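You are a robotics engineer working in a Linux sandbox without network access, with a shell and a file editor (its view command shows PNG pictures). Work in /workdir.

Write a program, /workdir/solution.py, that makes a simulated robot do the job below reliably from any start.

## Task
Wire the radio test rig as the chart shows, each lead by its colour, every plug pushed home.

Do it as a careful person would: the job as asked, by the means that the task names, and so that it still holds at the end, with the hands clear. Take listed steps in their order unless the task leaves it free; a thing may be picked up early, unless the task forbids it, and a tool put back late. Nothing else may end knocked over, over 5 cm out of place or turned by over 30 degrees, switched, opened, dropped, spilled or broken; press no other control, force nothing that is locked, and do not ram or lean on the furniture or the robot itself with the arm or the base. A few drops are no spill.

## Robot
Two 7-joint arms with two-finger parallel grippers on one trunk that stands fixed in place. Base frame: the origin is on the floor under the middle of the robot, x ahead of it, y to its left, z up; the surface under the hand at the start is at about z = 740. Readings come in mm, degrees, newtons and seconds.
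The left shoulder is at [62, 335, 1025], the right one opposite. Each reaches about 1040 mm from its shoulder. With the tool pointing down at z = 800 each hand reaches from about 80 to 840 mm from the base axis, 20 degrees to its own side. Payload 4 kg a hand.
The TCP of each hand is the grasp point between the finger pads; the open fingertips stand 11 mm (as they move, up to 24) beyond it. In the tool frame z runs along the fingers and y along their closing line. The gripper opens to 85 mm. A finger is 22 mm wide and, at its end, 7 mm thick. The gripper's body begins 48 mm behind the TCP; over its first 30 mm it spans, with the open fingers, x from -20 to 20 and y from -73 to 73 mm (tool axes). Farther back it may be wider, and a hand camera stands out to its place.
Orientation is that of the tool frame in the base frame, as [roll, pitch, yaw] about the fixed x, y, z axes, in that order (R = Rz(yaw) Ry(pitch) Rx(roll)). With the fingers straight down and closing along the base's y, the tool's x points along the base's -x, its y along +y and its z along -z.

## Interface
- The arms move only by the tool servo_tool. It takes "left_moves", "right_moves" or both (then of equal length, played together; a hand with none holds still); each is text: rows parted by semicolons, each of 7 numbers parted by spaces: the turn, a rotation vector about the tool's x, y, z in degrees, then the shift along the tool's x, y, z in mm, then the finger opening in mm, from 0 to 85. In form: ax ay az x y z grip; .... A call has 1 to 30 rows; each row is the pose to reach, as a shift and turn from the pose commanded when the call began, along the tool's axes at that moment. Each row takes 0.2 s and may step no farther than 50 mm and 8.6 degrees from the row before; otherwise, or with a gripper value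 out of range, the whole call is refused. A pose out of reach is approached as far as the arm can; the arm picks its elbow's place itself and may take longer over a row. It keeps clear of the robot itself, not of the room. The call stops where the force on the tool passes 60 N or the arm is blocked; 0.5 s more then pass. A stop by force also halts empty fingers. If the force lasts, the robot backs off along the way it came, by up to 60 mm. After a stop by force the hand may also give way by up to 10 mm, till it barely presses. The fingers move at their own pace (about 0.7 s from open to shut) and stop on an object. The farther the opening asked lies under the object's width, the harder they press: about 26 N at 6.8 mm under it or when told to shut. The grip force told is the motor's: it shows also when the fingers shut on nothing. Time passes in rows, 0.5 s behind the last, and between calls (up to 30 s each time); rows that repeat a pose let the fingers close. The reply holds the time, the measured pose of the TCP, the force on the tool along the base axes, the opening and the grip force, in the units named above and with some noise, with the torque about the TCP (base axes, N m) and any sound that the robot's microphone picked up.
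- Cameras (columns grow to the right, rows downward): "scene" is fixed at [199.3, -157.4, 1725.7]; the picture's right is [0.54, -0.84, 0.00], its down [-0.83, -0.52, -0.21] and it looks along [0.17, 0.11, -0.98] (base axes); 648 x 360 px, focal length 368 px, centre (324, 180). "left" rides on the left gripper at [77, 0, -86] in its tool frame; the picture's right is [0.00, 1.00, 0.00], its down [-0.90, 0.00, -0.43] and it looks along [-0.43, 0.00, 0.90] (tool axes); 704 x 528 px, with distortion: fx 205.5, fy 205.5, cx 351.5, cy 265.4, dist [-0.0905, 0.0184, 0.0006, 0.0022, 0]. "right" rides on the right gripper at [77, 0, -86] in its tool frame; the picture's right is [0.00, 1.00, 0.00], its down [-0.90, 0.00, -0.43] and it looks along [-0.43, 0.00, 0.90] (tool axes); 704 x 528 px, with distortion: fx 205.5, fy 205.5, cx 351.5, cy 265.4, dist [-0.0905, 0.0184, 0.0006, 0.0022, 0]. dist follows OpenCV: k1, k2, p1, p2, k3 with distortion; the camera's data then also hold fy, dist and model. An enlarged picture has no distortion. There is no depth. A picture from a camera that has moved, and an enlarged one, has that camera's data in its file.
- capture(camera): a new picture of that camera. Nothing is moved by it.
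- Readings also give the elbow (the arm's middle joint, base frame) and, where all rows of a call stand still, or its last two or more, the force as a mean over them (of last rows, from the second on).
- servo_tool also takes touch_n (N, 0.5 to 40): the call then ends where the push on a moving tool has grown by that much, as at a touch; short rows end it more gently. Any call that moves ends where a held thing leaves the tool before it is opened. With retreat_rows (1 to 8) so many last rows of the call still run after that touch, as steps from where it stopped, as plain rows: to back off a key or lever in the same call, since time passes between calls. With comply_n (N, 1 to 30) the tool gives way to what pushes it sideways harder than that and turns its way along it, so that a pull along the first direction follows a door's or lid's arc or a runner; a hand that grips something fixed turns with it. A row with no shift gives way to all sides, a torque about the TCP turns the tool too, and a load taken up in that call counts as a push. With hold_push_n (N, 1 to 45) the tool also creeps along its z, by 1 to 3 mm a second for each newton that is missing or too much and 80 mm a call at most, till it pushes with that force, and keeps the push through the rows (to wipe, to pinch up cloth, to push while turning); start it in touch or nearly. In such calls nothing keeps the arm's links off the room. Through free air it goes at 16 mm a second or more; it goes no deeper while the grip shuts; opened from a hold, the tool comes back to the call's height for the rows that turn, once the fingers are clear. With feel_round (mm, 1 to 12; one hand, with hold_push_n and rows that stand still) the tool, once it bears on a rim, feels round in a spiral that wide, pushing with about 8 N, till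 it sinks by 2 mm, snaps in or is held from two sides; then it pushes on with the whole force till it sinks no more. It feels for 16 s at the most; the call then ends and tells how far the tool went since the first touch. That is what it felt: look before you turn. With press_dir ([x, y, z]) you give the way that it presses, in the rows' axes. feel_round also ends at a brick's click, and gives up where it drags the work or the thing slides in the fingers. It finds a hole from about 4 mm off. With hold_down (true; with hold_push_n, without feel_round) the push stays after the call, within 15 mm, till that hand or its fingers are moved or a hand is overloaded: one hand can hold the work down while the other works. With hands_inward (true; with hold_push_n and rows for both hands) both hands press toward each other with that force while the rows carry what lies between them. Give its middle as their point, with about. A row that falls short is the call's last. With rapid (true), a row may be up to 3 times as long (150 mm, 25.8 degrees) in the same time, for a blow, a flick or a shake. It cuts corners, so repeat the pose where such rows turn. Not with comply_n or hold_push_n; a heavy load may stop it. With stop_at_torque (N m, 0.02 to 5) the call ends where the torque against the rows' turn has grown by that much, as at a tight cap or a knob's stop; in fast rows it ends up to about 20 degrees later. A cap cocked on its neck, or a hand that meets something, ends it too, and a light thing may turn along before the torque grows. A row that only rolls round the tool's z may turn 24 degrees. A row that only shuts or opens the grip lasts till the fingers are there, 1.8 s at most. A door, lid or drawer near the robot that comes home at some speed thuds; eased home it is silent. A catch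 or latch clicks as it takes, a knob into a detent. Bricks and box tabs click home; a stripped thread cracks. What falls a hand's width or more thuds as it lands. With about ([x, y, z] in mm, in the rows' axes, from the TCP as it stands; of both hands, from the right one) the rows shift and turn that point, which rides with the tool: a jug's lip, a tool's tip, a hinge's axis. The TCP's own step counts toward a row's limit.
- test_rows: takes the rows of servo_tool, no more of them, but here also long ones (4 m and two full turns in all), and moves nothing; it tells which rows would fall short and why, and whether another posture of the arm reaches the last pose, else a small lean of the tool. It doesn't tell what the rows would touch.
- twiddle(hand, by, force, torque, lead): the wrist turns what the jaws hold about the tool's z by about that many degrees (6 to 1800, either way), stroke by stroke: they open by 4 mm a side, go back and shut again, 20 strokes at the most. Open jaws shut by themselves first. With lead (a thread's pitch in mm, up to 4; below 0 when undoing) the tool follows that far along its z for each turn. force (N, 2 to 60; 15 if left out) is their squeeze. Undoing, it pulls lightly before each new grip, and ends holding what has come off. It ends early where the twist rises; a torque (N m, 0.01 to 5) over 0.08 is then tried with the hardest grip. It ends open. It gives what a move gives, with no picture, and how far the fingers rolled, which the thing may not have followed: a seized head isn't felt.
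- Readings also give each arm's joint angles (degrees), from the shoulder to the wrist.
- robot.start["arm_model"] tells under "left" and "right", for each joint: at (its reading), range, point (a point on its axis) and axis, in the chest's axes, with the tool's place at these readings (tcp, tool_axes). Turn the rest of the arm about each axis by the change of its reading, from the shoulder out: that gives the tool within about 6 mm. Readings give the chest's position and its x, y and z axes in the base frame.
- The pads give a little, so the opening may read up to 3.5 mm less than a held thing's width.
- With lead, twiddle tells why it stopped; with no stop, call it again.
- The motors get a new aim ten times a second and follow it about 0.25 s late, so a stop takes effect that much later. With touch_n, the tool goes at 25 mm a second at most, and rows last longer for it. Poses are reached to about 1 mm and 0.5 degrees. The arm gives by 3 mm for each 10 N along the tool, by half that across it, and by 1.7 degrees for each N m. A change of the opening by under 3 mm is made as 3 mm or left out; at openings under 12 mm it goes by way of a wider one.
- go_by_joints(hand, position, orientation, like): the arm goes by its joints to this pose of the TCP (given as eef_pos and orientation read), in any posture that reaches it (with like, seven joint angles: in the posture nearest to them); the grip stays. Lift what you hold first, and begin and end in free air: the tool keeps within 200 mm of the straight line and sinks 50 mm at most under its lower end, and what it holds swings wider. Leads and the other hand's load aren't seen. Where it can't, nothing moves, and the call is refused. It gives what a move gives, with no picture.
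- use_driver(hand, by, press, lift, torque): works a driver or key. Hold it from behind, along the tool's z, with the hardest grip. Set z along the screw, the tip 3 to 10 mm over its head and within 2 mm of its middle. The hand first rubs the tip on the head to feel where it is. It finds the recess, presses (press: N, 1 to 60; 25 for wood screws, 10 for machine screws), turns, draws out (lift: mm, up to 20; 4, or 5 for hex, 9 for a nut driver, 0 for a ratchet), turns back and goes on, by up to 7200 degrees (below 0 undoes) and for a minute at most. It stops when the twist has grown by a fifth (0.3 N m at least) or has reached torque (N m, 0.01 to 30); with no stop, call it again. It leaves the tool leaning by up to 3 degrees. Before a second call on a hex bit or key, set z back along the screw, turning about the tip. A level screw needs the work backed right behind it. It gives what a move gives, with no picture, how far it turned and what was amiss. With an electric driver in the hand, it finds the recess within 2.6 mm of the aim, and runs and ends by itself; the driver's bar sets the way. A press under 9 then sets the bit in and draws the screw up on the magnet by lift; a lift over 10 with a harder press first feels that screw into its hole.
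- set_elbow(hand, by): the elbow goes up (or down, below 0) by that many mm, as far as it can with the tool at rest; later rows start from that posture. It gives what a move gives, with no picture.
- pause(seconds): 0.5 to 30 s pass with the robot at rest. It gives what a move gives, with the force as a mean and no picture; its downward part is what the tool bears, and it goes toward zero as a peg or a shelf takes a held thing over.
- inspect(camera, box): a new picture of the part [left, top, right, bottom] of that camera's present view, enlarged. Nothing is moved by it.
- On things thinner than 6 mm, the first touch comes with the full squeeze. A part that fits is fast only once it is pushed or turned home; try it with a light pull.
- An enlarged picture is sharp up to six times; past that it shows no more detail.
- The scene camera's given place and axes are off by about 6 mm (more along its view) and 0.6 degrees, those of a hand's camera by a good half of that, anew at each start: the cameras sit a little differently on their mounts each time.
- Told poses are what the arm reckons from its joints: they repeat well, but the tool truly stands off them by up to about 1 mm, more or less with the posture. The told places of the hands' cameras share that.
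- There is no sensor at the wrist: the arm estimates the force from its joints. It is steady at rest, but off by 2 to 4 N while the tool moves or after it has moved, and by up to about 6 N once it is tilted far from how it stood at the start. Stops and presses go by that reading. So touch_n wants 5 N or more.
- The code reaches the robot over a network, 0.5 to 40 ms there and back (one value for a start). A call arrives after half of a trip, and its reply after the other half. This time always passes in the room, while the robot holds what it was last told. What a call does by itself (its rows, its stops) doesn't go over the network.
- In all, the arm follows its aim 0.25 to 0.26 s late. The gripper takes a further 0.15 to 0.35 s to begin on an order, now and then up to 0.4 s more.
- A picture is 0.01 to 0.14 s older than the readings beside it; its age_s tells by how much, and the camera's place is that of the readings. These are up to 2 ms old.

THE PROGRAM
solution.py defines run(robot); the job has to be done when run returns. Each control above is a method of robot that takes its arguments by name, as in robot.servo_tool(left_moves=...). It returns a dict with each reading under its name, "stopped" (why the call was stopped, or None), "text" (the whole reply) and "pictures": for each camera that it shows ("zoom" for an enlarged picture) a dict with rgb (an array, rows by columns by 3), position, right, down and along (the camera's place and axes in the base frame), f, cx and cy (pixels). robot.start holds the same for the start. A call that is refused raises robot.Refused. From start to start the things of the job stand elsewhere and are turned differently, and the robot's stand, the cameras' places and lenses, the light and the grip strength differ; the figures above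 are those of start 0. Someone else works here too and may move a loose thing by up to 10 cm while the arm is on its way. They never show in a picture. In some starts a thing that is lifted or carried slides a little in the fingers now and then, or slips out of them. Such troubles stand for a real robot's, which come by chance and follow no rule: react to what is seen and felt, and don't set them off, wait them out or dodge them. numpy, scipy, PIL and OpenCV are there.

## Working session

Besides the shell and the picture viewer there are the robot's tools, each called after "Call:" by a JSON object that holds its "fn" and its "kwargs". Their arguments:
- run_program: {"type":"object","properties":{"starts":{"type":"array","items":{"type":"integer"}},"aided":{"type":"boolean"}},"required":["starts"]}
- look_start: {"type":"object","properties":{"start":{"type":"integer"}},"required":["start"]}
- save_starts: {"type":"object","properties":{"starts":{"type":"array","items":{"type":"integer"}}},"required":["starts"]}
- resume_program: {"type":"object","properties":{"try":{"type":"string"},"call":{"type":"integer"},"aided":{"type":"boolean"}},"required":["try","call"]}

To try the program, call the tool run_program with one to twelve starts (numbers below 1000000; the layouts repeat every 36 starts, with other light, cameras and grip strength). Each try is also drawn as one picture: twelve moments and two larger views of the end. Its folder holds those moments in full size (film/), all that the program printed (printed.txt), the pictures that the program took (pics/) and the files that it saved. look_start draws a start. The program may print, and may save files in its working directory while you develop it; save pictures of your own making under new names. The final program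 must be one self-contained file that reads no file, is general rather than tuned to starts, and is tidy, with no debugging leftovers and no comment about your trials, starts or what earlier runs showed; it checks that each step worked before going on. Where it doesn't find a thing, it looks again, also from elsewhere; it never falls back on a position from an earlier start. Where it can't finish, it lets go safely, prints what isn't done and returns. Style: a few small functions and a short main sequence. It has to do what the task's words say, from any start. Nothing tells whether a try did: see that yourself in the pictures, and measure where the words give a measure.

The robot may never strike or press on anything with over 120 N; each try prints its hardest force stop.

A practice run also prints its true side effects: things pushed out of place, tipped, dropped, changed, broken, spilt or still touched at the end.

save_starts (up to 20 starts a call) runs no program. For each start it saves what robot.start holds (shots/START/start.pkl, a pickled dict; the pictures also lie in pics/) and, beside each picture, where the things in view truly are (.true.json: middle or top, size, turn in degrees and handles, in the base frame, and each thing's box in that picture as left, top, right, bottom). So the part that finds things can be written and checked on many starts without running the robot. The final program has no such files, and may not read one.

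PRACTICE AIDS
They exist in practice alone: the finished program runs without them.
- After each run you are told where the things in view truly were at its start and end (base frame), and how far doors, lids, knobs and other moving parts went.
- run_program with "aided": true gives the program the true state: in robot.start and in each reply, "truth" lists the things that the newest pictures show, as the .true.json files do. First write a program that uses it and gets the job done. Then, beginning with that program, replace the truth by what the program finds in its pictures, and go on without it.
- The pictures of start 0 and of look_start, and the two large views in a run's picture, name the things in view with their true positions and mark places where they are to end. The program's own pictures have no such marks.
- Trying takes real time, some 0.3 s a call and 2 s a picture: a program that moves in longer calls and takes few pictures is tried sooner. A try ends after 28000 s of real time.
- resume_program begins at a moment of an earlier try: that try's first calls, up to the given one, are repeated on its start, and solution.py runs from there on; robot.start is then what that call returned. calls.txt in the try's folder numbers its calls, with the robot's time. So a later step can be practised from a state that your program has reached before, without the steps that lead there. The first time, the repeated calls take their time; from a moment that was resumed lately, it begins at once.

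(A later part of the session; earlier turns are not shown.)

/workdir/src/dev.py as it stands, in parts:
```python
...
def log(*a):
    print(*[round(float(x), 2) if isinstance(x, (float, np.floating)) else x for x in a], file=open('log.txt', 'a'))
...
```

```bash
cd /workdir && python3 - <<'E'
import glob,re,numpy as np
acc=[];rej=[]
for f in sorted(glob.glob('runs/01[789]_start*/log.txt')):
    k=1
    for l in open(f):
        if l.startswith('survey'): k=int(l.split()[1])+1
        m=re.match(r'  seen (\w+) (\S+) (\S+) (\S+) \[(.*?)\] (\S+) (.*)',l)
        if m:
            (rej if m[7]=='no' else acc).append((f[5:-8].replace('start',''),k,m[1][0],float(m[2]),float(m[3]),float(m[4]),m[5].replace('.',''),m[6]))
a=np.array([r[3:6] for r in acc]); print(len(a),np.percentile(a,[0,1,5,50],axis=0))
print(np.percentile(a[:,1]+.3*a[:,2],[0,1,5]))
seen=set()
for r in sorted(rej,key=lambda r:-(r[4]+.3*r[5])):
    key=(r[0],r[2],r[6])
    if key in seen or r[4]+.3*r[5]<0.42: continue
    seen.add(key); print(*r,round(r[4]+.3*r[5],2),end=' | ')
E
```

```text
4548 [[0.6    0.35   0.41  ]
 [0.7047 0.4    0.6047]
 [0.82   0.45   0.8   ]
 [0.99   0.54   0.99  ]]
[0.497   0.63941 0.71935]
018_7006 27 y 0.95 0.58 0.39 -69  20 82 0.7 | 018_12028 31 r 0.72 0.56 0.36 -59  82 -20 0.67 | 018_7006 29 y 0.94 0.54 0.42 -70  20 86 0.67 | 018_3016 46 o 0.72 0.36 1.0 -293  -55 90 0.66 | 019_2540 6 r 0.79 0.58 0.26 -36 125 23 0.66 | 018_8015 25 w 0.82 0.57 0.27 -42  58 -132 0.65 | 018_3016 42 o 0.72 0.35 1.0 -294  -56 102 0.65 | 018_8015 15 y 0.74 0.35 0.99 -287  -94 84 0.65 | 018_12028 33 y 0.99 0.53 0.38 -91  36 -28 0.64 | 019_12028 23 w 0.77 0.53 0.38  -45 -187 -45 0.64 | 018_3016 51 o 0.7 0.35 0.97 -294  -59 108 0.64 | 018_8015 39 y 0.71 0.35 0.97 -286  -94 59 0.64 | 018_3016 45 o 0.72 0.34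 1.0 -295  -56 102 0.64 | 018_3016 48 o 0.69 0.34 1.0 -295  -57 102 0.64 | 018_3016 51 o 0.64 0.34 1.0 -295  -53 106 0.64 | 018_8015 55 y 0.68 0.34 1.0 -287  -93 85 0.64 | 018_1010 8 g 0.96 0.35 0.96 -98  -0 -7 0.64 | 018_7006 25 y 0.72 0.33 1.0 -42 -30 -109 0.63 | 019_2540 4 r 0.76 0.52 0.36 -36 126 23 0.63 | 018_8015 23 w 0.84 0.54 0.29 -43  58 -127 0.63 | 018_8015 47 y 0.67 0.33 0.99 -288   41 84 0.63 | 018_8015 22 w 0.83 0.56 0.22 -43  57 -131 0.63 | 018_3016 48 o 0.66 0.34 0.95 -295  -54 108 0.62 | 018_3016 42 o 0.68 0.34 0.94 -294  -53 104 0.62 | 018_8015 49 g 0.77 0.33 0.97 -305   31 -110 0.62 | 018_1010 2 g 0.96 0.35 0.9 -98   0 -6 0.62 | 017_12 4 y 0.8 0.32 0.99 -291 -348 -105 0.62 | 018_8015 52 y 0.7 0.32 0.99 -290  -96 93 0.62 | 018_7006 31 y 0.89 0.49 0.41 -69  19 86 0.61 | 018_7006 49 y 0.88 0.53 0.27 -99  25 94 0.61 | 017_12 5 y 0.79 0.31 1.0 -289 -345 -92 0.61 | 018_3016 50 o 0.65 0.31 1.0 -296  -66 113 0.61 | 019_12028 20 w 0.73 0.53 0.26  -45 -186 -45 0.61 | 018_8015 32 y 0.72 0.31 0.99 -288   44 85 0.61 | 018_8015 47 y 0.7 0.31 0.99 -288   43 84 0.61 | 018_7006 43 y 0.98 0.53 0.25 -98  25 91 0.6 | 018_8015 50 g 0.78 0.31 0.98 -305   69 173 0.6 | 018_8015 55 y 0.6 0.31 0.98 -288 -117 65 0.6 | 018_3016 21 y 0.76 0.32 0.94 -289  -78 83 0.6 | 019_12028 14 w 0.71 0.53 0.23  -46 -187 -45 0.6 | 019_3016 13 g 0.85 0.47 0.43 -81  62 -167 0.6 | 019_12028 16 r 0.79 0.32 0.92 -94 340 -3 0.6 | 019_3016 16 g 0.98 0.47 0.42 -81  63 -168 0.6 | 018_8015 17 y 0.74 0.35 0.81 -287  -96 46 0.59 | 019_2540 8 r 0.7 0.32 0.91 -93 340 -9 0.59 | 018_3016 17 y 0.65 0.29 1.0 -290 -238 93 0.59 | 018_7006 35 w 0.78 0.48 0.36 -43  -3 -23 0.59 | 019_1455 4 r 0.88 0.3 0.96 -93 339 -12 0.59 | 019_2540 6 r 0.67 0.31 0.92 -94 340 -9 0.59 | 018_3016 27 y 0.74 0.3 0.95 -290 -114 94 0.58 | 018_8015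 45 g 0.81 0.32 0.88 -299   72 -129 0.58 | 019_3016 31 b 0.84 0.47 0.38 -50 259 -5 0.58 | 018_3016 21 y 0.72 0.3 0.94 -288 -127 80 0.58 | 018_8015 47 y 0.63 0.3 0.94 -284   41 47 0.58 | 019_3016 31 b 0.62 0.47 0.37 -50 258 -5 0.58 | 017_12 5 y 0.8 0.28 1.0 -292 -353 -103 0.58 | 018_3016 14 y 0.62 0.31 0.9 -293 -105 89 0.58 | 018_3016 15 y 0.61 0.28 1.0 -290 -251 93 0.58 | 018_7006 45 y 0.9 0.5 0.26 -99  24 95 0.58 | 019_1455 5 r 0.79 0.29 0.96 -94 337 -16 0.58 | 017_35 3 y 0.85 0.3 0.92 -289  -94 82 0.58 | 019_2540 10 r 0.63 0.3 0.92 -95 340 -8 0.58 | 019_4010 7 r 0.74 0.3 0.92 -93 340 -11 0.58 | 018_8015 46 g 0.79 0.33 0.82 -302   54 -97 0.58 | 018_12028 11 o 0.87 0.45 0.41 -59  17 -6 0.57 | 018_3016 21 y 0.72 0.3 0.91 -288 -117 81 0.57 | 018_12028 21 g 0.99 0.46 0.37 -123   89 71 0.57 | 018_3016 20 y 0.64 0.28 0.97 -296 -274 -107 0.57 | 019_2540 12 r 0.73 0.3 0.9 -100  347 8 0.57 | 019_2540 12 r 0.64 0.3 0.9 -100  348 8 0.57 | 018_3016 40 o 0.8 0.32 0.83 -100  342 180 0.57 | 018_8015 31 y 0.71 0.29 0.93 -281  -90 47 0.57 | 018_7006 25 y 0.63 0.31 0.86 -288 -125 63 0.57 | 018_8015 55 y 0.69 0.28 0.96 -281  -89 49 0.57 | 018_12028 20 g 0.98 0.45 0.39 -123   88 72 0.57 | 018_3016 26 y 0.68 0.27 0.99 -295 -133 106 0.57 | 018_8015 57 g 0.86 0.27 0.99 -305   59 -167 0.57 | 018_8015 59 g 0.76 0.27 0.99 -318   68 -179 0.57 | 019_2540 16 r 0.72 0.29 0.92 -100  342 -4 0.57 | 017_33 6 r 0.78 0.28 0.95 -94 337 -15 0.56 | 018_3016 21 y 0.67 0.28 0.95 -288 -231 -81 0.56 | 018_3016 17 y 0.65 0.27 0.98 -295 -128 112 0.56 | 018_3016 21 y 0.73 0.27 0.98 -288 -208 -74 0.56 | 018_7006 48 w 0.99 0.51 0.18 -38  -7 -26 0.56 | 018_7006 51 w 0.95 0.51 0.18 -38  -6 -26 0.56 | 018_8015 62 g 0.76 0.27 0.98 -318   67 -177 0.56 | 019_2540 14 r 0.68 0.29 0.91 -96 340 -8 0.56 | 017_13 1 r 0.89 0.28 0.94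 -94 339 -12 0.56 | 018_3016 51 r 0.78 0.28 0.94 -99 348 10 0.56 | 019_366 14 r 0.7 0.31 0.84 -94 342 1 0.56 | 019_4010 9 r 0.68 0.28 0.94 -95 340 -10 0.56 | 018_7006 33 y 0.68 0.33 0.77 -113  -12 -126 0.56 | 018_3016 15 y 0.62 0.26 1.0 -294 -245 93 0.56 | 018_7006 46 y 0.89 0.5 0.2 -97  25 91 0.56 | 019_2179 7 r 0.74 0.29 0.9 -99 349 9 0.56 | 019_2179 7 r 0.73 0.29 0.9 -99 348 8 0.56 | 019_2540 14 r 0.72 0.29 0.9 -100  344 0 0.56 | 019_4010 5 r 0.69 0.26 1.0 -99 346 -1 0.56 | 019_4010 9 r 0.74 0.29 0.9 -100  348 7 0.56 | 018_11019 9 r 0.78 0.28 0.93 -94 337 -16 0.56 | 018_3016 21 y 0.72 0.28 0.93 -288 -166 80 0.56 | 018_7006 34 y 0.64 0.34 0.73 -97  -1 -91 0.56 | 018_8015 64 g 0.76 0.27 0.96 -310   34 -119 0.56 | 018_8015 67 g 0.8 0.27 0.96 -308   34 -116 0.56 | 018_3016 17 y 0.63 0.26 0.99 -296 -271 -113 0.56 | 018_3016 20 y 0.64 0.26 0.99 -289 -241 88 0.56 | 018_8015 61 g 0.73 0.26 0.99 -313   44 -141 0.56 | 019_2179 9 r 0.74 0.29 0.89 -100  348 9 0.56 | 019_4010 7 r 0.74 0.29 0.89 -99 349 9 0.56 | 019_1455 6 r 0.87 0.28 0.92 -94 342 -3 0.56 | 019_1455 10 r 0.86 0.28 0.92 -93 342 -4 0.56 | 017_33 5 r 0.85 0.3 0.85 -94 343 1 0.55 | 018_3016 48 o 0.64 0.36 0.65 -288 -101 -79 0.55 | 019_1455 7 r 0.82 0.3 0.85 -94 341 1 0.55 | 018_3016 20 y 0.62 0.26 0.98 -295 -158 105 0.55 | 018_8015 48 g 0.64 0.26 0.98 -299   58 -168 0.55 | 018_8015 60 g 0.88 0.26 0.98 -306   58 -164 0.55 | 019_3016 31 o 0.62 0.26 0.98  -91 -151 -3 0.55 | 018_7006 45 y 0.67 0.47 0.28 -100   25 96 0.55 | 019_2540 4 r 0.71 0.28 0.91 -93 342 -9 0.55 | 018_3016 43 o 0.78 0.31 0.81 -101  342 177 0.55 | 017_0 2 r 0.85 0.27 0.94 -94 340 -11 0.55 | 018_12028 35 r 0.9 0.27 0.94 -93 340 -12 0.55 | 018_7006 50 y 0.89 0.5 0.17 -99  26 93 0.55 | 018_8015 55 y 0.62 0.26 0.97 -287 -123 66 0.55 | 017_33 5 r 0.84 0.28 0.9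 -93 344 -3 0.55 | 018_3016 14 y 0.64 0.25 1.0 -288 -323 -76 0.55 | 018_3016 17 y 0.61 0.25 1.0 -288 -321 -77 0.55 | 019_366 18 r 0.7 0.28 0.9 -100  348 6 0.55 | 019_4010 5 r 0.68 0.25 1.0 -231  344 -176 0.55 | 018_3016 15 y 0.81 0.33 0.73 -53 -39 21 0.55 | 018_3016 44 o 0.61 0.54 0.03 -95 -30 -17 0.55 | 018_7006 44 y 0.63 0.3 0.83 -287 -124 58 0.55 | 018_12028 35 r 0.93 0.29 0.86 -94 342 1 0.55 | 018_3016 27 y 0.66 0.29 0.86 -290  -59 94 0.55 | 019_4010 8 r 0.73 0.28 0.89 -100  347 5 0.55 | 017_35 3 y 0.77 0.25 0.99 -289 -191 67 0.55 | 018_3016 15 y 0.61 0.25 0.99 -288 -246 83 0.55 | 018_8015 52 g 0.69 0.25 0.99 -313   45 -142 0.55 | 018_8015 58 g 0.69 0.25 0.99 -314   45 -142 0.55 | 018_8015 67 g 0.72 0.25 0.99 -314   46 -144 0.55 | 018_3016 21 y 0.7 0.27 0.92 -289 -216 -67 0.55 | 019_1455 8 r 0.88 0.27 0.92 -94 343 -3 0.55 | 019_2179 9 r 0.65 0.27 0.92 -95 345 -1 0.55 | 019_366 18 r 0.71 0.27 0.92 -100  343 -4 0.55 | 017_33 2 r 0.87 0.29 0.85 -93 342 1 0.54 | 017_33 7 r 0.78 0.29 0.85 -94 341 2 0.54 | 017_33 8 r 0.78 0.26 0.95 -101  336 -15 0.54 | 018_3016 20 y 0.66 0.26 0.95 -295 -136 113 0.54 | 018_7006 38 y 0.63 0.32 0.75 -105   -3 -126 0.54 | 018_3016 49 o 0.78 0.28 0.88 -101  341 -179 0.54 | 018_8015 63 g 0.87 0.25 0.98 -305   58 -165 0.54 | 019_2540 4 r 0.74 0.27 0.91 -99 349 6 0.54 | 018_12028 11 o 0.76 0.3 0.81 -99 345 180 0.54 | 018_3016 46 o 0.77 0.3 0.81 -100  341 -180 0.54 | 018_7006 42 y 0.85 0.48 0.21 -96  25 87 0.54 | 017_13 2 r 0.92 0.29 0.84 -94 342 2 0.54 | 017_13 3 r 0.93 0.29 0.84 -94 341 2 0.54 | 018_7006 42 y 0.62 0.26 0.94 -288  -53 62 0.54 | 018_8015 48 g 0.78 0.28 0.87 -304   51 -147 0.54 | 018_3016 27 y 0.66 0.25 0.97 -295 -144 112 0.54 | 017_35 2 y 0.66 0.24 1.0 -290 -152 92 0.54 | 018_3016 17 y 0.66 0.24 1.0 -295 -236 111 0.54 | 018_3016 27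 y 0.69 0.24 1.0 -288 -248 81 0.54 | 018_7006 35 y 0.66 0.3 0.8 -107   -9 -101 0.54 | 018_7006 50 w 0.79 0.51 0.1 -40  -3 -18 0.54 | 019_4010 5 r 0.69 0.24 1.0 -101  337 -17 0.54 | 018_12028 27 r 0.81 0.26 0.93 -93 339 -22 0.54 | 019_1455 10 r 0.86 0.26 0.93 -100  342 -2 0.54 | 018_11019 6 r 0.88 0.29 0.83 -95 342 3 0.54 | 018_3016 44 o 0.7 0.31 0.76 -100  343 162 0.54 | 019_1089 9 y 0.71 0.25 0.96 -288 -188 69 0.54 | 018_3016 15 y 0.66 0.24 0.99 -288 -322 -77 0.54 | 018_3016 20 y 0.65 0.24 0.99 -295 -235 112 0.54 | 018_3016 48 o 0.73 0.36 0.59 -288  -92 -82 0.54 | 019_3016 30 o 0.61 0.24 0.99  -94 -151 -5 0.54 | 018_12028 14 g 0.71 0.47 0.22 -15   3 1 0.54 | 018_3016 50 r 0.71 0.26 0.92 -94 337 -23 0.54 | 018_8015 54 g 0.81 0.26 0.92 -304   59 -173 0.54 | 019_2540 11 r 0.74 0.32 0.72 -97 342 14 0.54 | 019_2540 11 r 0.64 0.32 0.72 -95 342 14 0.54 | 019_366 12 r 0.72 0.26 0.92 -100  349 6 0.54 | 018_7006 49 w 0.74 0.43 0.35 -39  -5 -23 0.54 | 018_3016 15 y 0.6 0.25 0.95 -295 -148 113 0.53 | 018_8015 42 g 0.8 0.25 0.95 -306   78 -136 0.53 | 018_3016 17 y 0.67 0.24 0.98 -288 -245 83 0.53 | 018_7006 41 y 0.82 0.48 0.18 -100   26 92 0.53 | 018_8015 51 g 0.82 0.24 0.98 -307   59 -166 0.53 | 019_1455 7 r 0.8 0.27 0.88 -100  348 11 0.53 | 017_33 8 r 0.79 0.26 0.91 -93 341 -4 0.53 | 018_12028 26 r 0.89 0.26 0.91 -94 343 -3 0.53 | 018_7006 47 y 0.8 0.5 0.11 -95  26 88 0.53 | 017_35 28 r 0.93 0.28 0.84 -94 342 1 0.53 | 018_3016 14 y 0.61 0.27 0.87 -292 -259 74 0.53 | 018_3016 14 y 0.75 0.24 0.97 -288 -307 -73 0.53 | 018_8015 31 y 0.71 0.24 0.97 -288 -186 70 0.53 | 018_3016 20 y 0.7 0.23 1.0 -288 -250 81 0.53 | 018_3016 27 y 0.74 0.23 1.0 -288 -249 81 0.53 | 018_3016 42 o 0.65 0.35 0.6 -288  -94 -82 0.53 | 019_7006 8 r 0.8 0.23 1.0 -232  349 -176 0.53 | 019_7006 10 r 0.8 0.23 1.0 -233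  349 -175 0.53 | 017_12 5 y 0.78 0.24 0.96 -287 -147 73 0.53 | 018_3016 22 y 0.78 0.24 0.96 -288 -304 -73 0.53 | 018_8015 24 w 0.83 0.45 0.26 -40  60 -121 0.53 | 018_3016 27 y 0.66 0.23 0.99 -295 -229 112 0.53 | 018_3016 28 y 0.65 0.23 0.99 -294 -241 111 0.53 | 018_3016 39 y 0.69 0.23 0.99 -295 -234 106 0.53 | 018_8015 53 g 0.74 0.23 0.99 -313   69 177 0.53 | 018_12028 28 r 0.89 0.25 0.92 -93 343 -4 0.53 | 018_3016 28 y 0.66 0.25 0.92 -296 -127 116 0.53 | 018_7006 25 y 0.63 0.28 0.82 -283 -121 48 0.53 | 018_7006 26 y 0.61 0.25 0.92 -287  -54 58 0.53 | 018_7006 47 y 0.66 0.25 0.92 -290 -121 93 0.53 | 018_3016 28 y 0.63 0.24 0.95 -288 -130 82 0.52 | 018_7006 38 y 0.62 0.24 0.95 -288 -189 61 0.52 | 018_7006 44 y 0.65 0.24 0.95 -289 -189 63 0.52 | 018_8015 52 y 0.66 0.24 0.95 -288 -187 66 0.52 | 018_8015 52 g 0.74 0.24 0.95 -310   40 -129 0.52 | 018_3016 14 y 0.83 0.35 0.58 -50 -41 23 0.52 | 018_3016 15 y 0.66 0.23 0.98 -295 -281 -112 0.52 | 018_3016 27 y 0.78 0.23 0.98 -288 -305 -73 0.52 | 018_3016 27 y 0.72 0.23 0.98 -288 -297 -80 0.52 | 018_7006 47 y 0.64 0.23 0.98 -287 -190 56 0.52 | 018_8015 47 y 0.65 0.23 0.98 -288  -98 -65 0.52 | 018_8015 47 y 0.6 0.26 0.88 -288  -48 -66 0.52 | 018_8015 52 y 0.63 0.23 0.98 -287 -234 -63 0.52 | 017_33 4 r 0.9 0.28 0.81 -95 345 8 0.52 | 017_35 28 r 0.89 0.25 0.91 -94 343 -3 0.52 | 018_11019 4 r 0.89 0.25 0.91 -101  343 -3 0.52 | 018_12028 33 r 0.92 0.28 0.81 -95 344 7 0.52 | 019_12028 14 r 0.88 0.25 0.91 -94 342 -4 0.52 | 019_12028 17 r 0.88 0.25 0.91 -94 343 -3 0.52 | 019_366 13 r 0.72 0.31 0.71 -95 340 5 0.52 | 017_0 2 r 0.86 0.27 0.84 -95 342 3 0.52 | 018_3016 43 o 0.61 0.24 0.94 -98 348 157 0.52 | 018_3016 50 r 0.7 0.3 0.74 -96 339 4 0.52 | 018_7006 35 y 0.66 0.24 0.94 -288 -188 60 0.52 | 018_3016 17 y 0.78 0.23 0.97 -288 -306 -72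 0.52 | 018_3016 49 o 0.64 0.38 0.47 -293  -58 90 0.52 | 018_8015 21 w 0.77 0.44 0.27 -30  76 54 0.52 | 018_10009 10 r 0.8 0.22 1.0 -232  348 -173 0.52 | 018_12028 35 y 0.66 0.22 1.0 -290 -151 93 0.52 | 018_3016 43 o 0.62 0.52 0.0 -82 -14 -19 0.52 | 018_3016 51 r 0.7 0.22 1.0 -231  346 -177 0.52 | 018_8015 47 y 0.71 0.25 0.9 -288  -51 66 0.52 | 018_8015 55 y 0.65 0.22 1.0 -287 -202 50 0.52 | 019_1089 5 y 0.64 0.22 1.0 -290 -152 92 0.52 | 019_1089 8 y 0.63 0.22 1.0 -290 -150 91 0.52 | 019_1089 9 y 0.63 0.22 1.0 -289 -201 68 0.52 | 019_2540 6 r 0.8 0.22 1.0 -232  347 -175 0.52 | 019_366 11 r 0.71 0.31 0.7 -95 339 6 0.52 | 019_4010 6 r 0.79 0.22 1.0 -232  347 -174 0.52 | 019_4010 8 r 0.79 0.22 1.0 -232  348 -174 0.52 | 018_3016 20 y 0.77 0.33 0.63 -54 -37 24 0.52 | 018_3016 45 o 0.73 0.24 0.93 -98 346 162 0.52 | 018_3016 51 o 0.62 0.36 0.53 -288  -99 -80 0.52 | 019_12028 17 r 0.92 0.27 0.83 -95 342 4 0.52 | 019_12028 18 r 0.86 0.24 0.93 -100  339 -15 0.52 | 018_3016 20 y 0.67 0.23 0.96 -296 -283 -114 0.52 | 018_3016 25 y 0.77 0.23 0.96 -288 -310 -68 0.52 | 018_7006 48 y 0.67 0.23 0.96 -288  -55 85 0.52 | 018_8015 46 y 0.75 0.26 0.86 -300 -195 126 0.52 | 018_8015 55 y 0.61 0.23 0.96 -288 -196 -64 0.52 | 019_1089 6 y 0.61 0.26 0.86 -300 -193 126 0.52 | 019_1089 9 y 0.7 0.23 0.96 -302  -96 106 0.52 | 018_8015 52 y 0.62 0.22 0.99 -287 -205 46 0.52 | 017_13 2 r 0.92 0.24 0.92 -100  349 7 0.52 | 018_3016 20 y 0.77 0.33 0.62 -54 -38 23 0.52 | 018_3016 51 o 0.69 0.36 0.52 -288  -95 -83 0.52 | 018_3016 21 y 0.74 0.26 0.85 -289 -109 67 0.52 | 018_7006 38 y 0.63 0.26 0.85 -301 -193 126 0.52 | 018_7006 44 y 0.65 0.23 0.95 -288 -190 59 0.52 | 018_3016 17 y 0.61 0.34 0.58 -53 -46 17 0.51 | 019_1089 6 y 0.71 0.22 0.98 -284 -190 52 0.51 | 018_12028 31 r 0.9 0.27 0.81 -94 344 8 0.51 | 018_8015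 47 g 0.65 0.24 0.91 -306   90 -164 0.51 | 018_3016 14 y 0.69 0.23 0.94 -287 -258 75 0.51 | 018_3016 15 y 0.66 0.23 0.94 -297 -289 -118 0.51 | 018_3016 21 y 0.75 0.26 0.84 -289 -125 66 0.51 | 018_3016 28 y 0.66 0.23 0.94 -288 -120 81 0.51 | 018_8015 47 y 0.7 0.26 0.84 -300  -58 126 0.51 | 018_7006 45 w 0.97 0.46 0.17 -39  -6 -26 0.51 | 018_8015 55 y 0.61 0.22 0.97 -287 -143 64 0.51 | 018_3016 43 o 0.74 0.51 0.0 -96 -31 -19 0.51 | 018_7006 42 y 0.71 0.33 0.6 -289   49 54 0.51 | 018_7006 44 y 0.65 0.27 0.8 -284 -122 50 0.51 | 018_8015 31 w 0.68 0.42 0.3 -53  62 117 0.51 | 018_8015 39 y 0.71 0.21 1.0 -301 -193 120 0.51 | 019_1089 13 y 0.63 0.21 1.0 -290 -151 91 0.51 | 019_12028 14 r 0.93 0.27 0.8 -95 343 8 0.51 | 019_1455 7 r 0.8 0.21 1.0 -232  346 -171 0.51 | 019_1455 8 r 0.8 0.21 1.0 -232  347 -174 0.51 | 019_2179 3 r 0.8 0.21 1.0 -233  349 -176 0.51 | 019_2179 7 r 0.79 0.21 1.0 -232  348 -174 0.51 | 019_2540 2 r 0.8 0.21 1.0 -233  349 -172 0.51 | 019_2540 4 r 0.8 0.21 1.0 -233  350 -176 0.51 | 019_2540 6 r 0.71 0.21 1.0 -232  348 -176 0.51 | 019_366 10 r 0.8 0.21 1.0 -233  349 -176 0.51 | 018_12028 27 r 0.86 0.23 0.93 -101  339 -21 0.51 | 018_7006 43 w 0.87 0.47 0.13 -41  -5 -23 0.51 | 018_8015 31 y 0.71 0.26 0.83 -300 -194 128 0.51 | 018_8015 47 y 0.66 0.23 0.93 -283  -55 52 0.51 | 018_3016 20 y 0.67 0.25 0.86 -296 -166 -112 0.51 | 018_3016 50 o 0.64 0.27 0.79 -288  330 82 0.51 | 018_3016 15 y 0.77 0.23 0.92 -288 -308 -71 0.51 | 018_8015 32 y 0.73 0.26 0.82 -300  -56 127 0.51 | 018_8015 32 y 0.73 0.26 0.82 -301  -56 129 0.51 | 018_8015 55 y 0.61 0.23 0.92 -287 -179 -65 0.51 | 019_1089 6 y 0.68 0.23 0.92 -288 -232 -61 0.51 | 019_1089 6 y 0.65 0.23 0.92 -282 -196 37 0.51 | 018_3016 28 y 0.66 0.22 0.95 -297 -286 -116 0.51 | 018_3016 35 y 0.76 0.22 0.95 -288 -311 -73 0.51 |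 018_7006 25 y 0.66 0.22 0.95 -282 -195 40 0.51 | 018_3016 21 y 0.75 0.24 0.88 -289 -140 67 0.5 | 018_3016 27 y 0.67 0.22 0.94 -297 -288 -117 0.5 | 018_3016 36 y 0.78 0.22 0.94 -288 -258 76 0.5 | 018_3016 50 o 0.7 0.28 0.74 -288  175 -85 0.5 | 019_1089 9 y 0.72 0.22 0.94 -288 -235 -69 0.5 | 018_3016 36 y 0.71 0.23 0.9 -288 -149 74 0.5 | 018_7006 24 y 0.63 0.2 1.0 -290 -151 91 0.5 | 018_7006 25 y 0.63 0.2 1.0 -303 -192 122 0.5 | 018_8015 16 y 0.63 0.2 1.0 -289 -149 90 0.5 | 018_8015 17 y 0.73 0.2 1.0 -302 -192 119 0.5 | 018_8015 31 y 0.7 0.2 1.0 -301 -192 119 0.5 | 018_8015 31 y 0.67 0.2 1.0 -288 -201 70 0.5 | 018_8015 52 y 0.63 0.5 0.0 -90  53 147 0.5 | 019_1089 13 y 0.76 0.5 0.0 -51 -69 -175 0.5 | 019_1089 19 y 0.65 0.2 1.0 -289 -152 91 0.5 | 019_2540 11 r 0.76 0.5 0.0 -73 155 -159 0.5 | 019_2540 14 r 0.71 0.5 0.0 -72 155 -151 0.5 | 019_366 9 r 0.8 0.2 1.0 -232  348 -174 0.5 | 019_366 18 r 0.8 0.2 1.0 -232  349 -176 0.5 | 018_3016 28 y 0.7 0.22 0.93 -288 -254 77 0.5 | 018_3016 21 y 0.74 0.24 0.86 -289 -189 -72 0.5 | 018_8015 65 g 0.73 0.24 0.86 -311   66 -173 0.5 | 018_3016 25 y 0.73 0.22 0.92 -288 -259 74 0.5 | 018_3016 17 y 0.64 0.24 0.85 -288 -229 -72 0.49 | 018_3016 47 o 0.8 0.27 0.75 -101  343 178 0.49 | 018_7006 33 y 0.87 0.42 0.25 -93  26 80 0.49 | 018_7006 35 y 0.62 0.21 0.95 -289 -186 84 0.49 | 018_7006 47 y 0.6 0.24 0.85 -302 -193 128 0.49 | 018_8015 68 g 0.74 0.24 0.85 -311   67 -172 0.49 | 018_3016 21 y 0.73 0.23 0.88 -289 -148 66 0.49 | 018_3016 27 y 0.67 0.23 0.88 -295 -221 -112 0.49 | 018_7006 50 y 0.65 0.2 0.98 -303 -193 121 0.49 | 018_3016 20 y 0.68 0.25 0.81 -281 -267 72 0.49 | 018_3016 25 y 0.72 0.25 0.81 -282 -268 72 0.49 | 018_3016 26 y 0.72 0.25 0.81 -281 -269 71 0.49 | 018_3016 17 y 0.64 0.24 0.84 -295 -215 -112 0.49 | 018_7006 35 y 0.65 0.24 0.84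 -302 -194 129 0.49 | 018_7006 51 y 0.62 0.24 0.84 -288   15 84 0.49 | 018_3016 45 o 0.73 0.35 0.47 -288  -91 -80 0.49 | 018_7006 44 y 0.61 0.2 0.97 -302 -192 114 0.49 | 018_7006 45 y 0.67 0.23 0.87 -288   11 86 0.49 | 018_8015 47 y 0.69 0.2 0.97 -288 -103 -85 0.49 | 017_33 4 r 0.8 0.19 1.0 -232  348 -173 0.49 | 017_33 5 r 0.8 0.19 1.0 -233  348 -174 0.49 | 018_3016 15 y 0.65 0.25 0.8 -295 -196 -103 0.49 | 018_3016 17 y 0.7 0.25 0.8 -295 -161 -111 0.49 | 018_3016 39 y 0.76 0.19 1.0 -280 -286 51 0.49 | 018_7006 29 y 0.62 0.19 1.0 -288 -149 85 0.49 | 018_7006 43 y 0.61 0.19 1.0 -290 -141 95 0.49 | 018_7006 49 y 0.62 0.19 1.0 -288 -152 85 0.49 | 018_8015 45 y 0.61 0.19 1.0 -289 -140 92 0.49 | 019_1089 6 y 0.65 0.19 1.0 -288 -347 -83 0.49 | 019_1089 9 y 0.71 0.25 0.8 -301  -99 128 0.49 | 019_1089 15 y 0.76 0.49 0.0 -50 -69 -176 0.49 | 019_1089 15 y 0.65 0.19 1.0 -290 -153 91 0.49 | 019_366 2 r 0.8 0.19 1.0 -233  350 -175 0.49 | 018_3016 17 y 0.64 0.24 0.83 -295 -214 -111 0.49 | 018_3016 41 o 0.82 0.39 0.33 -288 -100 -81 0.49 | 018_3016 40 o 0.63 0.32 0.56 -290 -106 -89 0.49 | 018_3016 41 o 0.77 0.38 0.36 -288 -112 -85 0.49 | 018_3016 41 o 0.77 0.37 0.39 -289  -79 88 0.49 | 018_3016 50 o 0.66 0.25 0.79 -289  343 81 0.49 | 019_1089 9 y 0.64 0.22 0.89 -288 -231 -64 0.49 | 018_3016 14 y 0.67 0.24 0.82 -288 -178 -72 0.49 | 018_3016 27 y 0.68 0.24 0.82 -295 -175 -111 0.49 | 018_3016 14 y 0.71 0.26 0.75 -283 -272 72 0.48 | 018_7006 27 y 0.64 0.26 0.75 -288  -65 83 0.48 | 018_3016 47 o 0.66 0.31 0.58 -291  -65 96 0.48 | 018_3016 20 y 0.66 0.24 0.81 -288 -226 -75 0.48 | 018_3016 20 y 0.62 0.24 0.81 -295 -206 -105 0.48 | 018_3016 46 o 0.67 0.33 0.51 -295  -66 107 0.48 | 018_3016 17 y 0.74 0.2 0.94 -287 -285 53 0.48 | 018_3016 25 y 0.76 0.2 0.94 -286 -286 53 0.48 | 018_3016 17 y 0.8 0.22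 0.87 -288 -260 74 0.48 | 018_3016 28 y 0.64 0.25 0.77 -291 -188 -96 0.48 | 017_33 6 r 0.79 0.18 1.0 -232  347 -175 0.48 | 017_35 8 w 0.8 0.48 0.0  -46 -222 -175 0.48 | 017_35 10 w 0.8 0.48 0.0  -45 -222 -176 0.48 | 017_35 12 w 0.8 0.48 0.0  -46 -223 -175 0.48 | 017_35 15 w 0.79 0.48 0.0  -45 -223 -175 0.48 | 018_12028 49 w 0.69 0.48 0.0  -53 -168 124 0.48 | 018_3016 14 y 0.66 0.24 0.8 -288 -165 -73 0.48 | 018_3016 15 y 0.65 0.24 0.8 -289 -183 -73 0.48 | 018_3016 39 y 0.7 0.24 0.8 -295 -185 -105 0.48 | 018_3016 44 o 0.75 0.36 0.4 -288 -113 -85 0.48 | 018_3016 48 o 0.73 0.21 0.9 -97 347 165 0.48 | 018_5012 13 g 0.74 0.45 0.1 -118 -125 -176 0.48 | 018_5012 16 g 0.75 0.45 0.1 -118 -124 -173 0.48 | 018_7006 42 y 0.61 0.24 0.8 -289    9 87 0.48 | 018_7006 45 y 0.66 0.24 0.8 -288   14 85 0.48 | 018_8015 52 y 0.65 0.48 0.0 -91  53 134 0.48 | 019_2179 7 r 0.73 0.48 0.0 -61 163 -168 0.48 | 019_2179 9 r 0.74 0.48 0.0 -62 163 -168 0.48 | 019_1089 9 y 0.63 0.2 0.93 -310 -186 107 0.48 | 018_3016 27 y 0.66 0.23 0.83 -288 -169 -73 0.48 | 018_3016 50 o 0.65 0.23 0.83 -289  347 89 0.48 | 018_3016 25 y 0.77 0.22 0.86 -288 -263 73 0.48 | 018_7006 35 y 0.62 0.22 0.86 -288 -232 -59 0.48 | 018_3016 15 y 0.64 0.24 0.79 -288 -189 -74 0.48 | 018_3016 17 y 0.81 0.33 0.49 -54 -39 19 0.48 | 018_8015 55 y 0.68 0.18 0.99 -287 -245 -78 0.48 | 018_3016 45 o 0.68 0.4 0.25 -288  -66 86 0.48 | 018_3016 14 y 0.66 0.25 0.75 -288 -188 -71 0.47 | 018_3016 28 y 0.65 0.25 0.75 -295 -162 -112 0.47 | 018_3016 20 y 0.73 0.24 0.78 -288 -201 -73 0.47 | 018_3016 27 y 0.66 0.24 0.78 -288 -181 -75 0.47 | 018_11019 20 o 0.69 0.23 0.81 -91 343 163 0.47 | 018_4010 16 o 0.64 0.23 0.81 -84 350 141 0.47 | 019_1089 6 y 0.69 0.23 0.81 -301  -96 129 0.47 | 018_3016 17 y 0.63 0.25 0.74 -288  -74 66 0.47 | 018_3016 21 y 0.69 0.22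 0.84 -288 -265 72 0.47 | 018_3016 28 y 0.64 0.25 0.74 -295 -164 -113 0.47 | 018_3016 39 y 0.77 0.19 0.94 -287 -287 52 0.47 | 018_7006 44 y 0.61 0.22 0.84 -282 -199 33 0.47 | 018_3016 36 y 0.82 0.21 0.87 -288 -261 74 0.47 | 018_8015 31 y 0.67 0.18 0.97 -288 -246 -78 0.47 | 018_12028 28 r 0.8 0.17 1.0 -233  349 -174 0.47 | 018_12028 31 r 0.79 0.17 1.0 -232  349 -174 0.47 | 018_3016 14 y 0.64 0.23 0.8 -287  -90 65 0.47 | 018_3016 17 y 0.63 0.23 0.8 -297 -169 -116 0.47 | 018_3016 17 y 0.63 0.23 0.8 -295 -202 -112 0.47 | 018_3016 27 y 0.65 0.23 0.8 -295 -197 -111 0.47 | 019_366 20 r 0.78 0.47 0.0 -111  190 -173 0.47 | 018_7006 47 y 0.65 0.34 0.43 -106   38 130 0.47 | 018_3016 14 y 0.74 0.22 0.83 -288 -264 72 0.47 | 018_3016 20 y 0.67 0.25 0.73 -288 -186 -74 0.47 | 018_7006 42 y 0.62 0.22 0.83 -289  -99 -64 0.47 | 018_3016 26 y 0.76 0.21 0.86 -288 -262 73 0.47 | 018_3016 39 y 0.74 0.24 0.76 -287 -275 64 0.47 | 018_8015 52 y 0.69 0.18 0.96 -287 -246 -78 0.47 | 018_8015 46 y 0.73 0.17 0.99 -307 -236 -107 0.47 | 018_8015 55 y 0.61 0.22 0.82 -287 -170 -65 0.47 | 018_7006 44 y 0.62 0.39 0.25 -100   30 97 0.47 | 018_5012 11 g 0.74 0.44 0.08 -118 -123 -177 0.46 | 018_7006 31 y 0.6 0.17 0.98 -292 -149 106 0.46 | 018_8015 47 y 0.67 0.17 0.98 -308  -99 -106 0.46 | 018_7006 37 y 0.74 0.39 0.24 -90  26 80 0.46 | 018_3016 21 y 0.72 0.18 0.94 -287 -288 53 0.46 | 018_3016 26 y 0.67 0.24 0.74 -288 -160 -72 0.46 | 018_3016 28 y 0.67 0.24 0.74 -288 -180 -65 0.46 | 018_7006 38 y 0.62 0.21 0.84 -288 -233 -60 0.46 | 018_7006 25 y 0.68 0.2 0.87 -288 -234 -66 0.46 | 018_3016 46 o 0.77 0.32 0.47 -290 -101 -93 0.46 | 018_11019 4 b 0.72 0.46 0.0 -117  198 -155 0.46 | 019_366 17 r 0.72 0.46 0.0 -68 168 175 0.46 | 019_12028 14 r 0.8 0.16 1.0 -233  349 -175 0.46 | 019_2179 10 r 0.8 0.16 1.0 -230  344 -175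 0.46 | 019_2540 7 r 0.8 0.16 1.0 -231  343 -176 0.46 | 019_2540 15 r 0.8 0.16 1.0 -231  342 -175 0.46 | 018_3016 14 y 0.65 0.24 0.73 -295 -179 -113 0.46 | 018_7006 42 w 0.86 0.44 0.06 -40  -7 -28 0.46 | 018_3016 26 y 0.7 0.23 0.76 -288 -179 -84 0.46 | 018_3016 27 y 0.69 0.23 0.76 -295 -187 -111 0.46 | 018_7006 38 y 0.74 0.4 0.19 -87  28 66 0.46 | 018_3016 47 o 0.65 0.24 0.72 -290  347 89 0.46 | 018_12028 49 o 0.72 0.2 0.85 -97 350 152 0.46 | 018_3016 44 o 0.79 0.23 0.75 -95 343 178 0.45 | 018_3016 49 o 0.83 0.35 0.35 -290 -107 -94 0.45 | 018_3016 44 o 0.64 0.25 0.68 -288  342 80 0.45 | 018_7006 38 y 0.67 0.39 0.21 -85  33 76 0.45 | 018_3016 17 y 0.66 0.24 0.71 -288 -164 -73 0.45 | 018_3016 49 o 0.78 0.32 0.44 -293  -63 87 0.45 | 018_4010 12 o 0.62 0.23 0.74 -87 349 140 0.45 | 018_7006 38 y 0.64 0.2 0.84 -286 -233 -54 0.45 | 018_3016 43 o 0.8 0.29 0.54 -280  -98 -75 0.45 | 018_5012 11 g 0.74 0.43 0.07 -117 -124 -175 0.45 | 018_7006 38 y 0.73 0.4 0.17 -86  27 63 0.45 | 019_3016 31 o 0.67 0.19 0.87 -93 339 166 0.45 | 018_8015 55 y 0.7 0.45 0.0 -87  54 159 0.45 | 019_12028 15 w 0.79 0.45 0.0  -60 -171 136 0.45 | 019_2179 5 r 0.73 0.45 0.0 -62 164 -168 0.45 | 018_12028 33 r 0.6 0.15 1.0 -231  352 165 0.45 | 018_3016 15 y 0.75 0.21 0.8 -288 -266 71 0.45 | 018_3016 20 y 0.65 0.15 1.0 -289 -348 -90 0.45 | 018_7006 37 y 0.61 0.15 1.0 -287 -146 49 0.45 | 018_7006 38 y 0.65 0.15 1.0 -289 -350 -90 0.45 | 018_7006 42 y 0.65 0.15 1.0 -289 -348 -88 0.45 | 018_8015 52 y 0.66 0.15 1.0 -288 -351 -87 0.45 | 018_8015 55 y 0.65 0.15 1.0 -288 -353 -89 0.45 | 019_12028 16 r 0.69 0.15 1.0 -230  338 -152 0.45 | 019_2179 8 r 0.8 0.15 1.0 -230  343 -174 0.45 | 019_2540 8 r 0.61 0.15 1.0 -128  351 9 0.45 | 019_2540 13 r 0.8 0.15 1.0 -230  341 -170 0.45 | 018_3016 17 y 0.68 0.24 0.69 -287 -276 64 0.45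 | 018_3016 45 o 0.71 0.36 0.29 -289  -89 -90 0.45 | 018_3016 50 o 0.74 0.38 0.22 -290  -95 -88 0.45 | 018_7006 34 y 0.76 0.37 0.25 -95  24 81 0.45 | 018_3016 43 o 0.7 0.3 0.48 -296  -85 -106 0.44 | 018_3016 28 y 0.78 0.2 0.81 -287 -265 72 0.44 | 018_4010 15 o 0.72 0.2 0.81 -98 347 172 0.44 | 018_7006 31 y 0.65 0.23 0.71 -290  -56 92 0.44 | 018_3016 36 y 0.76 0.19 0.84 -286 -285 54 0.44 | 018_7006 35 y 0.69 0.37 0.24 -89  28 65 0.44 | 018_7006 42 y 0.62 0.18 0.87 -302 -100 -92 0.44 | 019_3016 31 r 0.6 0.27 0.57  -79 -156 -48 0.44 | 018_11019 9 r 0.79 0.14 1.0 -231  342 -175 0.44 | 018_12028 26 r 0.67 0.44 0.0 -74  86 178 0.44 | 018_3016 50 r 0.6 0.14 1.0 -230  344 -174 0.44 | 018_7006 25 y 0.65 0.14 1.0 -289 -351 -87 0.44 | 018_7006 40 y 0.62 0.14 1.0 -288 -146 61 0.44 | 018_7006 46 y 0.61 0.14 1.0 -289 -148 62 0.44 | 018_7006 50 y 0.65 0.14 1.0 -289 -352 -87 0.44 | 018_7006 51 y 0.65 0.14 1.0 -288 -348 -87 0.44 | 019_366 11 r 0.79 0.14 1.0 -230  342 -172 0.44 | 019_4010 5 r 0.73 0.44 0.0 -138  112 -168 0.44 | 018_3016 41 o 0.67 0.31 0.43 -296  -68 114 0.44 | 018_7006 44 w 0.67 0.27 0.56 -139  343 164 0.44 | 018_3016 47 o 0.83 0.33 0.36 -289  -99 -69 0.44 | 018_7006 24 y 0.7 0.39 0.16 -27  10 68 0.44 | 018_4010 12 o 0.71 0.21 0.76 -97 347 171 0.44 | 018_3016 40 o 0.62 0.34 0.32 -289  -83 70 0.44 | 018_3016 28 y 0.68 0.22 0.72 -287 -164 -65 0.44 | 018_4010 16 o 0.64 0.19 0.82 -10 349 39 0.44 | 018_8015 17 y 0.74 0.19 0.82 -300 -232 -128 0.44 | 018_3016 20 y 0.63 0.24 0.65 -288  -59 66 0.43 | 018_3016 43 o 0.71 0.33 0.35 -289  -85 73 0.43 | 018_7006 34 y 0.74 0.39 0.15 -91  25 81 0.43 | 018_3016 36 y 0.75 0.2 0.78 -285 -282 63 0.43 | 019_2540 10 r 0.61 0.14 0.98 -132  351 9 0.43 | 019_2540 12 r 0.61 0.14 0.98 -131  351 9 0.43 | 018_7006 34 y 0.68 0.34 0.31 -98  30 94 0.43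 | 018_3016 43 o 0.65 0.21 0.74 -20 341 21 0.43 | 018_7006 37 y 0.72 0.36 0.24 -89  30 89 0.43 | 018_3016 17 y 0.66 0.23 0.67 -295 -186 -111 0.43 | 018_7006 48 y 0.67 0.35 0.27 -99  28 110 0.43 | 018_12028 30 r 0.71 0.43 0.0 -80  88 177 0.43 | 018_3016 21 y 0.71 0.19 0.8 -285 -196 -56 0.43 | 018_7006 26 y 0.65 0.13 1.0 -289 -349 -88 0.43 | 019_1089 5 y 0.65 0.13 1.0 -289 -350 -92 0.43 | 019_1089 6 y 0.71 0.19 0.8 -301 -230 -130 0.43 | 019_1089 8 y 0.65 0.13 1.0 -290 -349 -92 0.43 | 018_8015 15 y 0.74 0.18 0.83 -300 -233 -128 0.43 | 018_8015 55 y 0.72 0.18 0.83 -300 -231 -128 0.43 | 018_7006 35 w 0.67 0.26 0.56 -140  343 163 0.43 | 018_8015 47 y 0.64 0.17 0.86 -287 -112 -48 0.43 | 018_3016 46 o 0.63 0.31 0.39 -296  -91 108 0.43 | 018_3016 50 o 0.77 0.22 0.69 -92 343 179 0.43 | 018_8015 52 y 0.6 0.22 0.69 -288 -158 -66 0.43 | 018_8015 31 y 0.73 0.18 0.82 -301 -235 -129 0.43 | 019_3016 32 o 0.62 0.17 0.85 -103 -153 -26 0.43 | 018_3016 51 o 0.77 0.2 0.75 -98 347 173 0.42 | 018_7006 35 y 0.79 0.37 0.18 -94  26 74 0.42 | 018_11019 22 o 0.67 0.2 0.74 -16 342 21 0.42 | 018_11019 22 o 0.65 0.23 0.64 -23 337 10 0.42 | 019_2179 9 r 0.63 0.14 0.94 -133  351 9 0.42 | 019_2540 4 r 0.62 0.14 0.94 -134  352 9 0.42 | 018_11019 20 o 0.65 0.22 0.67 -21 341 20 0.42 | 018_4010 15 o 0.65 0.22 0.67 -22 340 20 0.42 | 019_2540 8 r 0.63 0.16 0.87 -141  349 9 0.42 | 018_7006 27 y 0.64 0.19 0.77 -287  -57 94 0.42 | 019_2179 7 r 0.63 0.13 0.97 -132  351 9 0.42 | 018_3016 36 y 0.76 0.21 0.7 -286 -272 63 0.42 | 018_7006 33 y 0.65 0.12 1.0 -289 -346 -90 0.42 | 018_8015 39 y 0.72 0.18 0.8 -300 -234 -130 0.42 | 019_366 15 r 0.72 0.42 0.0 -68 166 179 0.42 | 
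```

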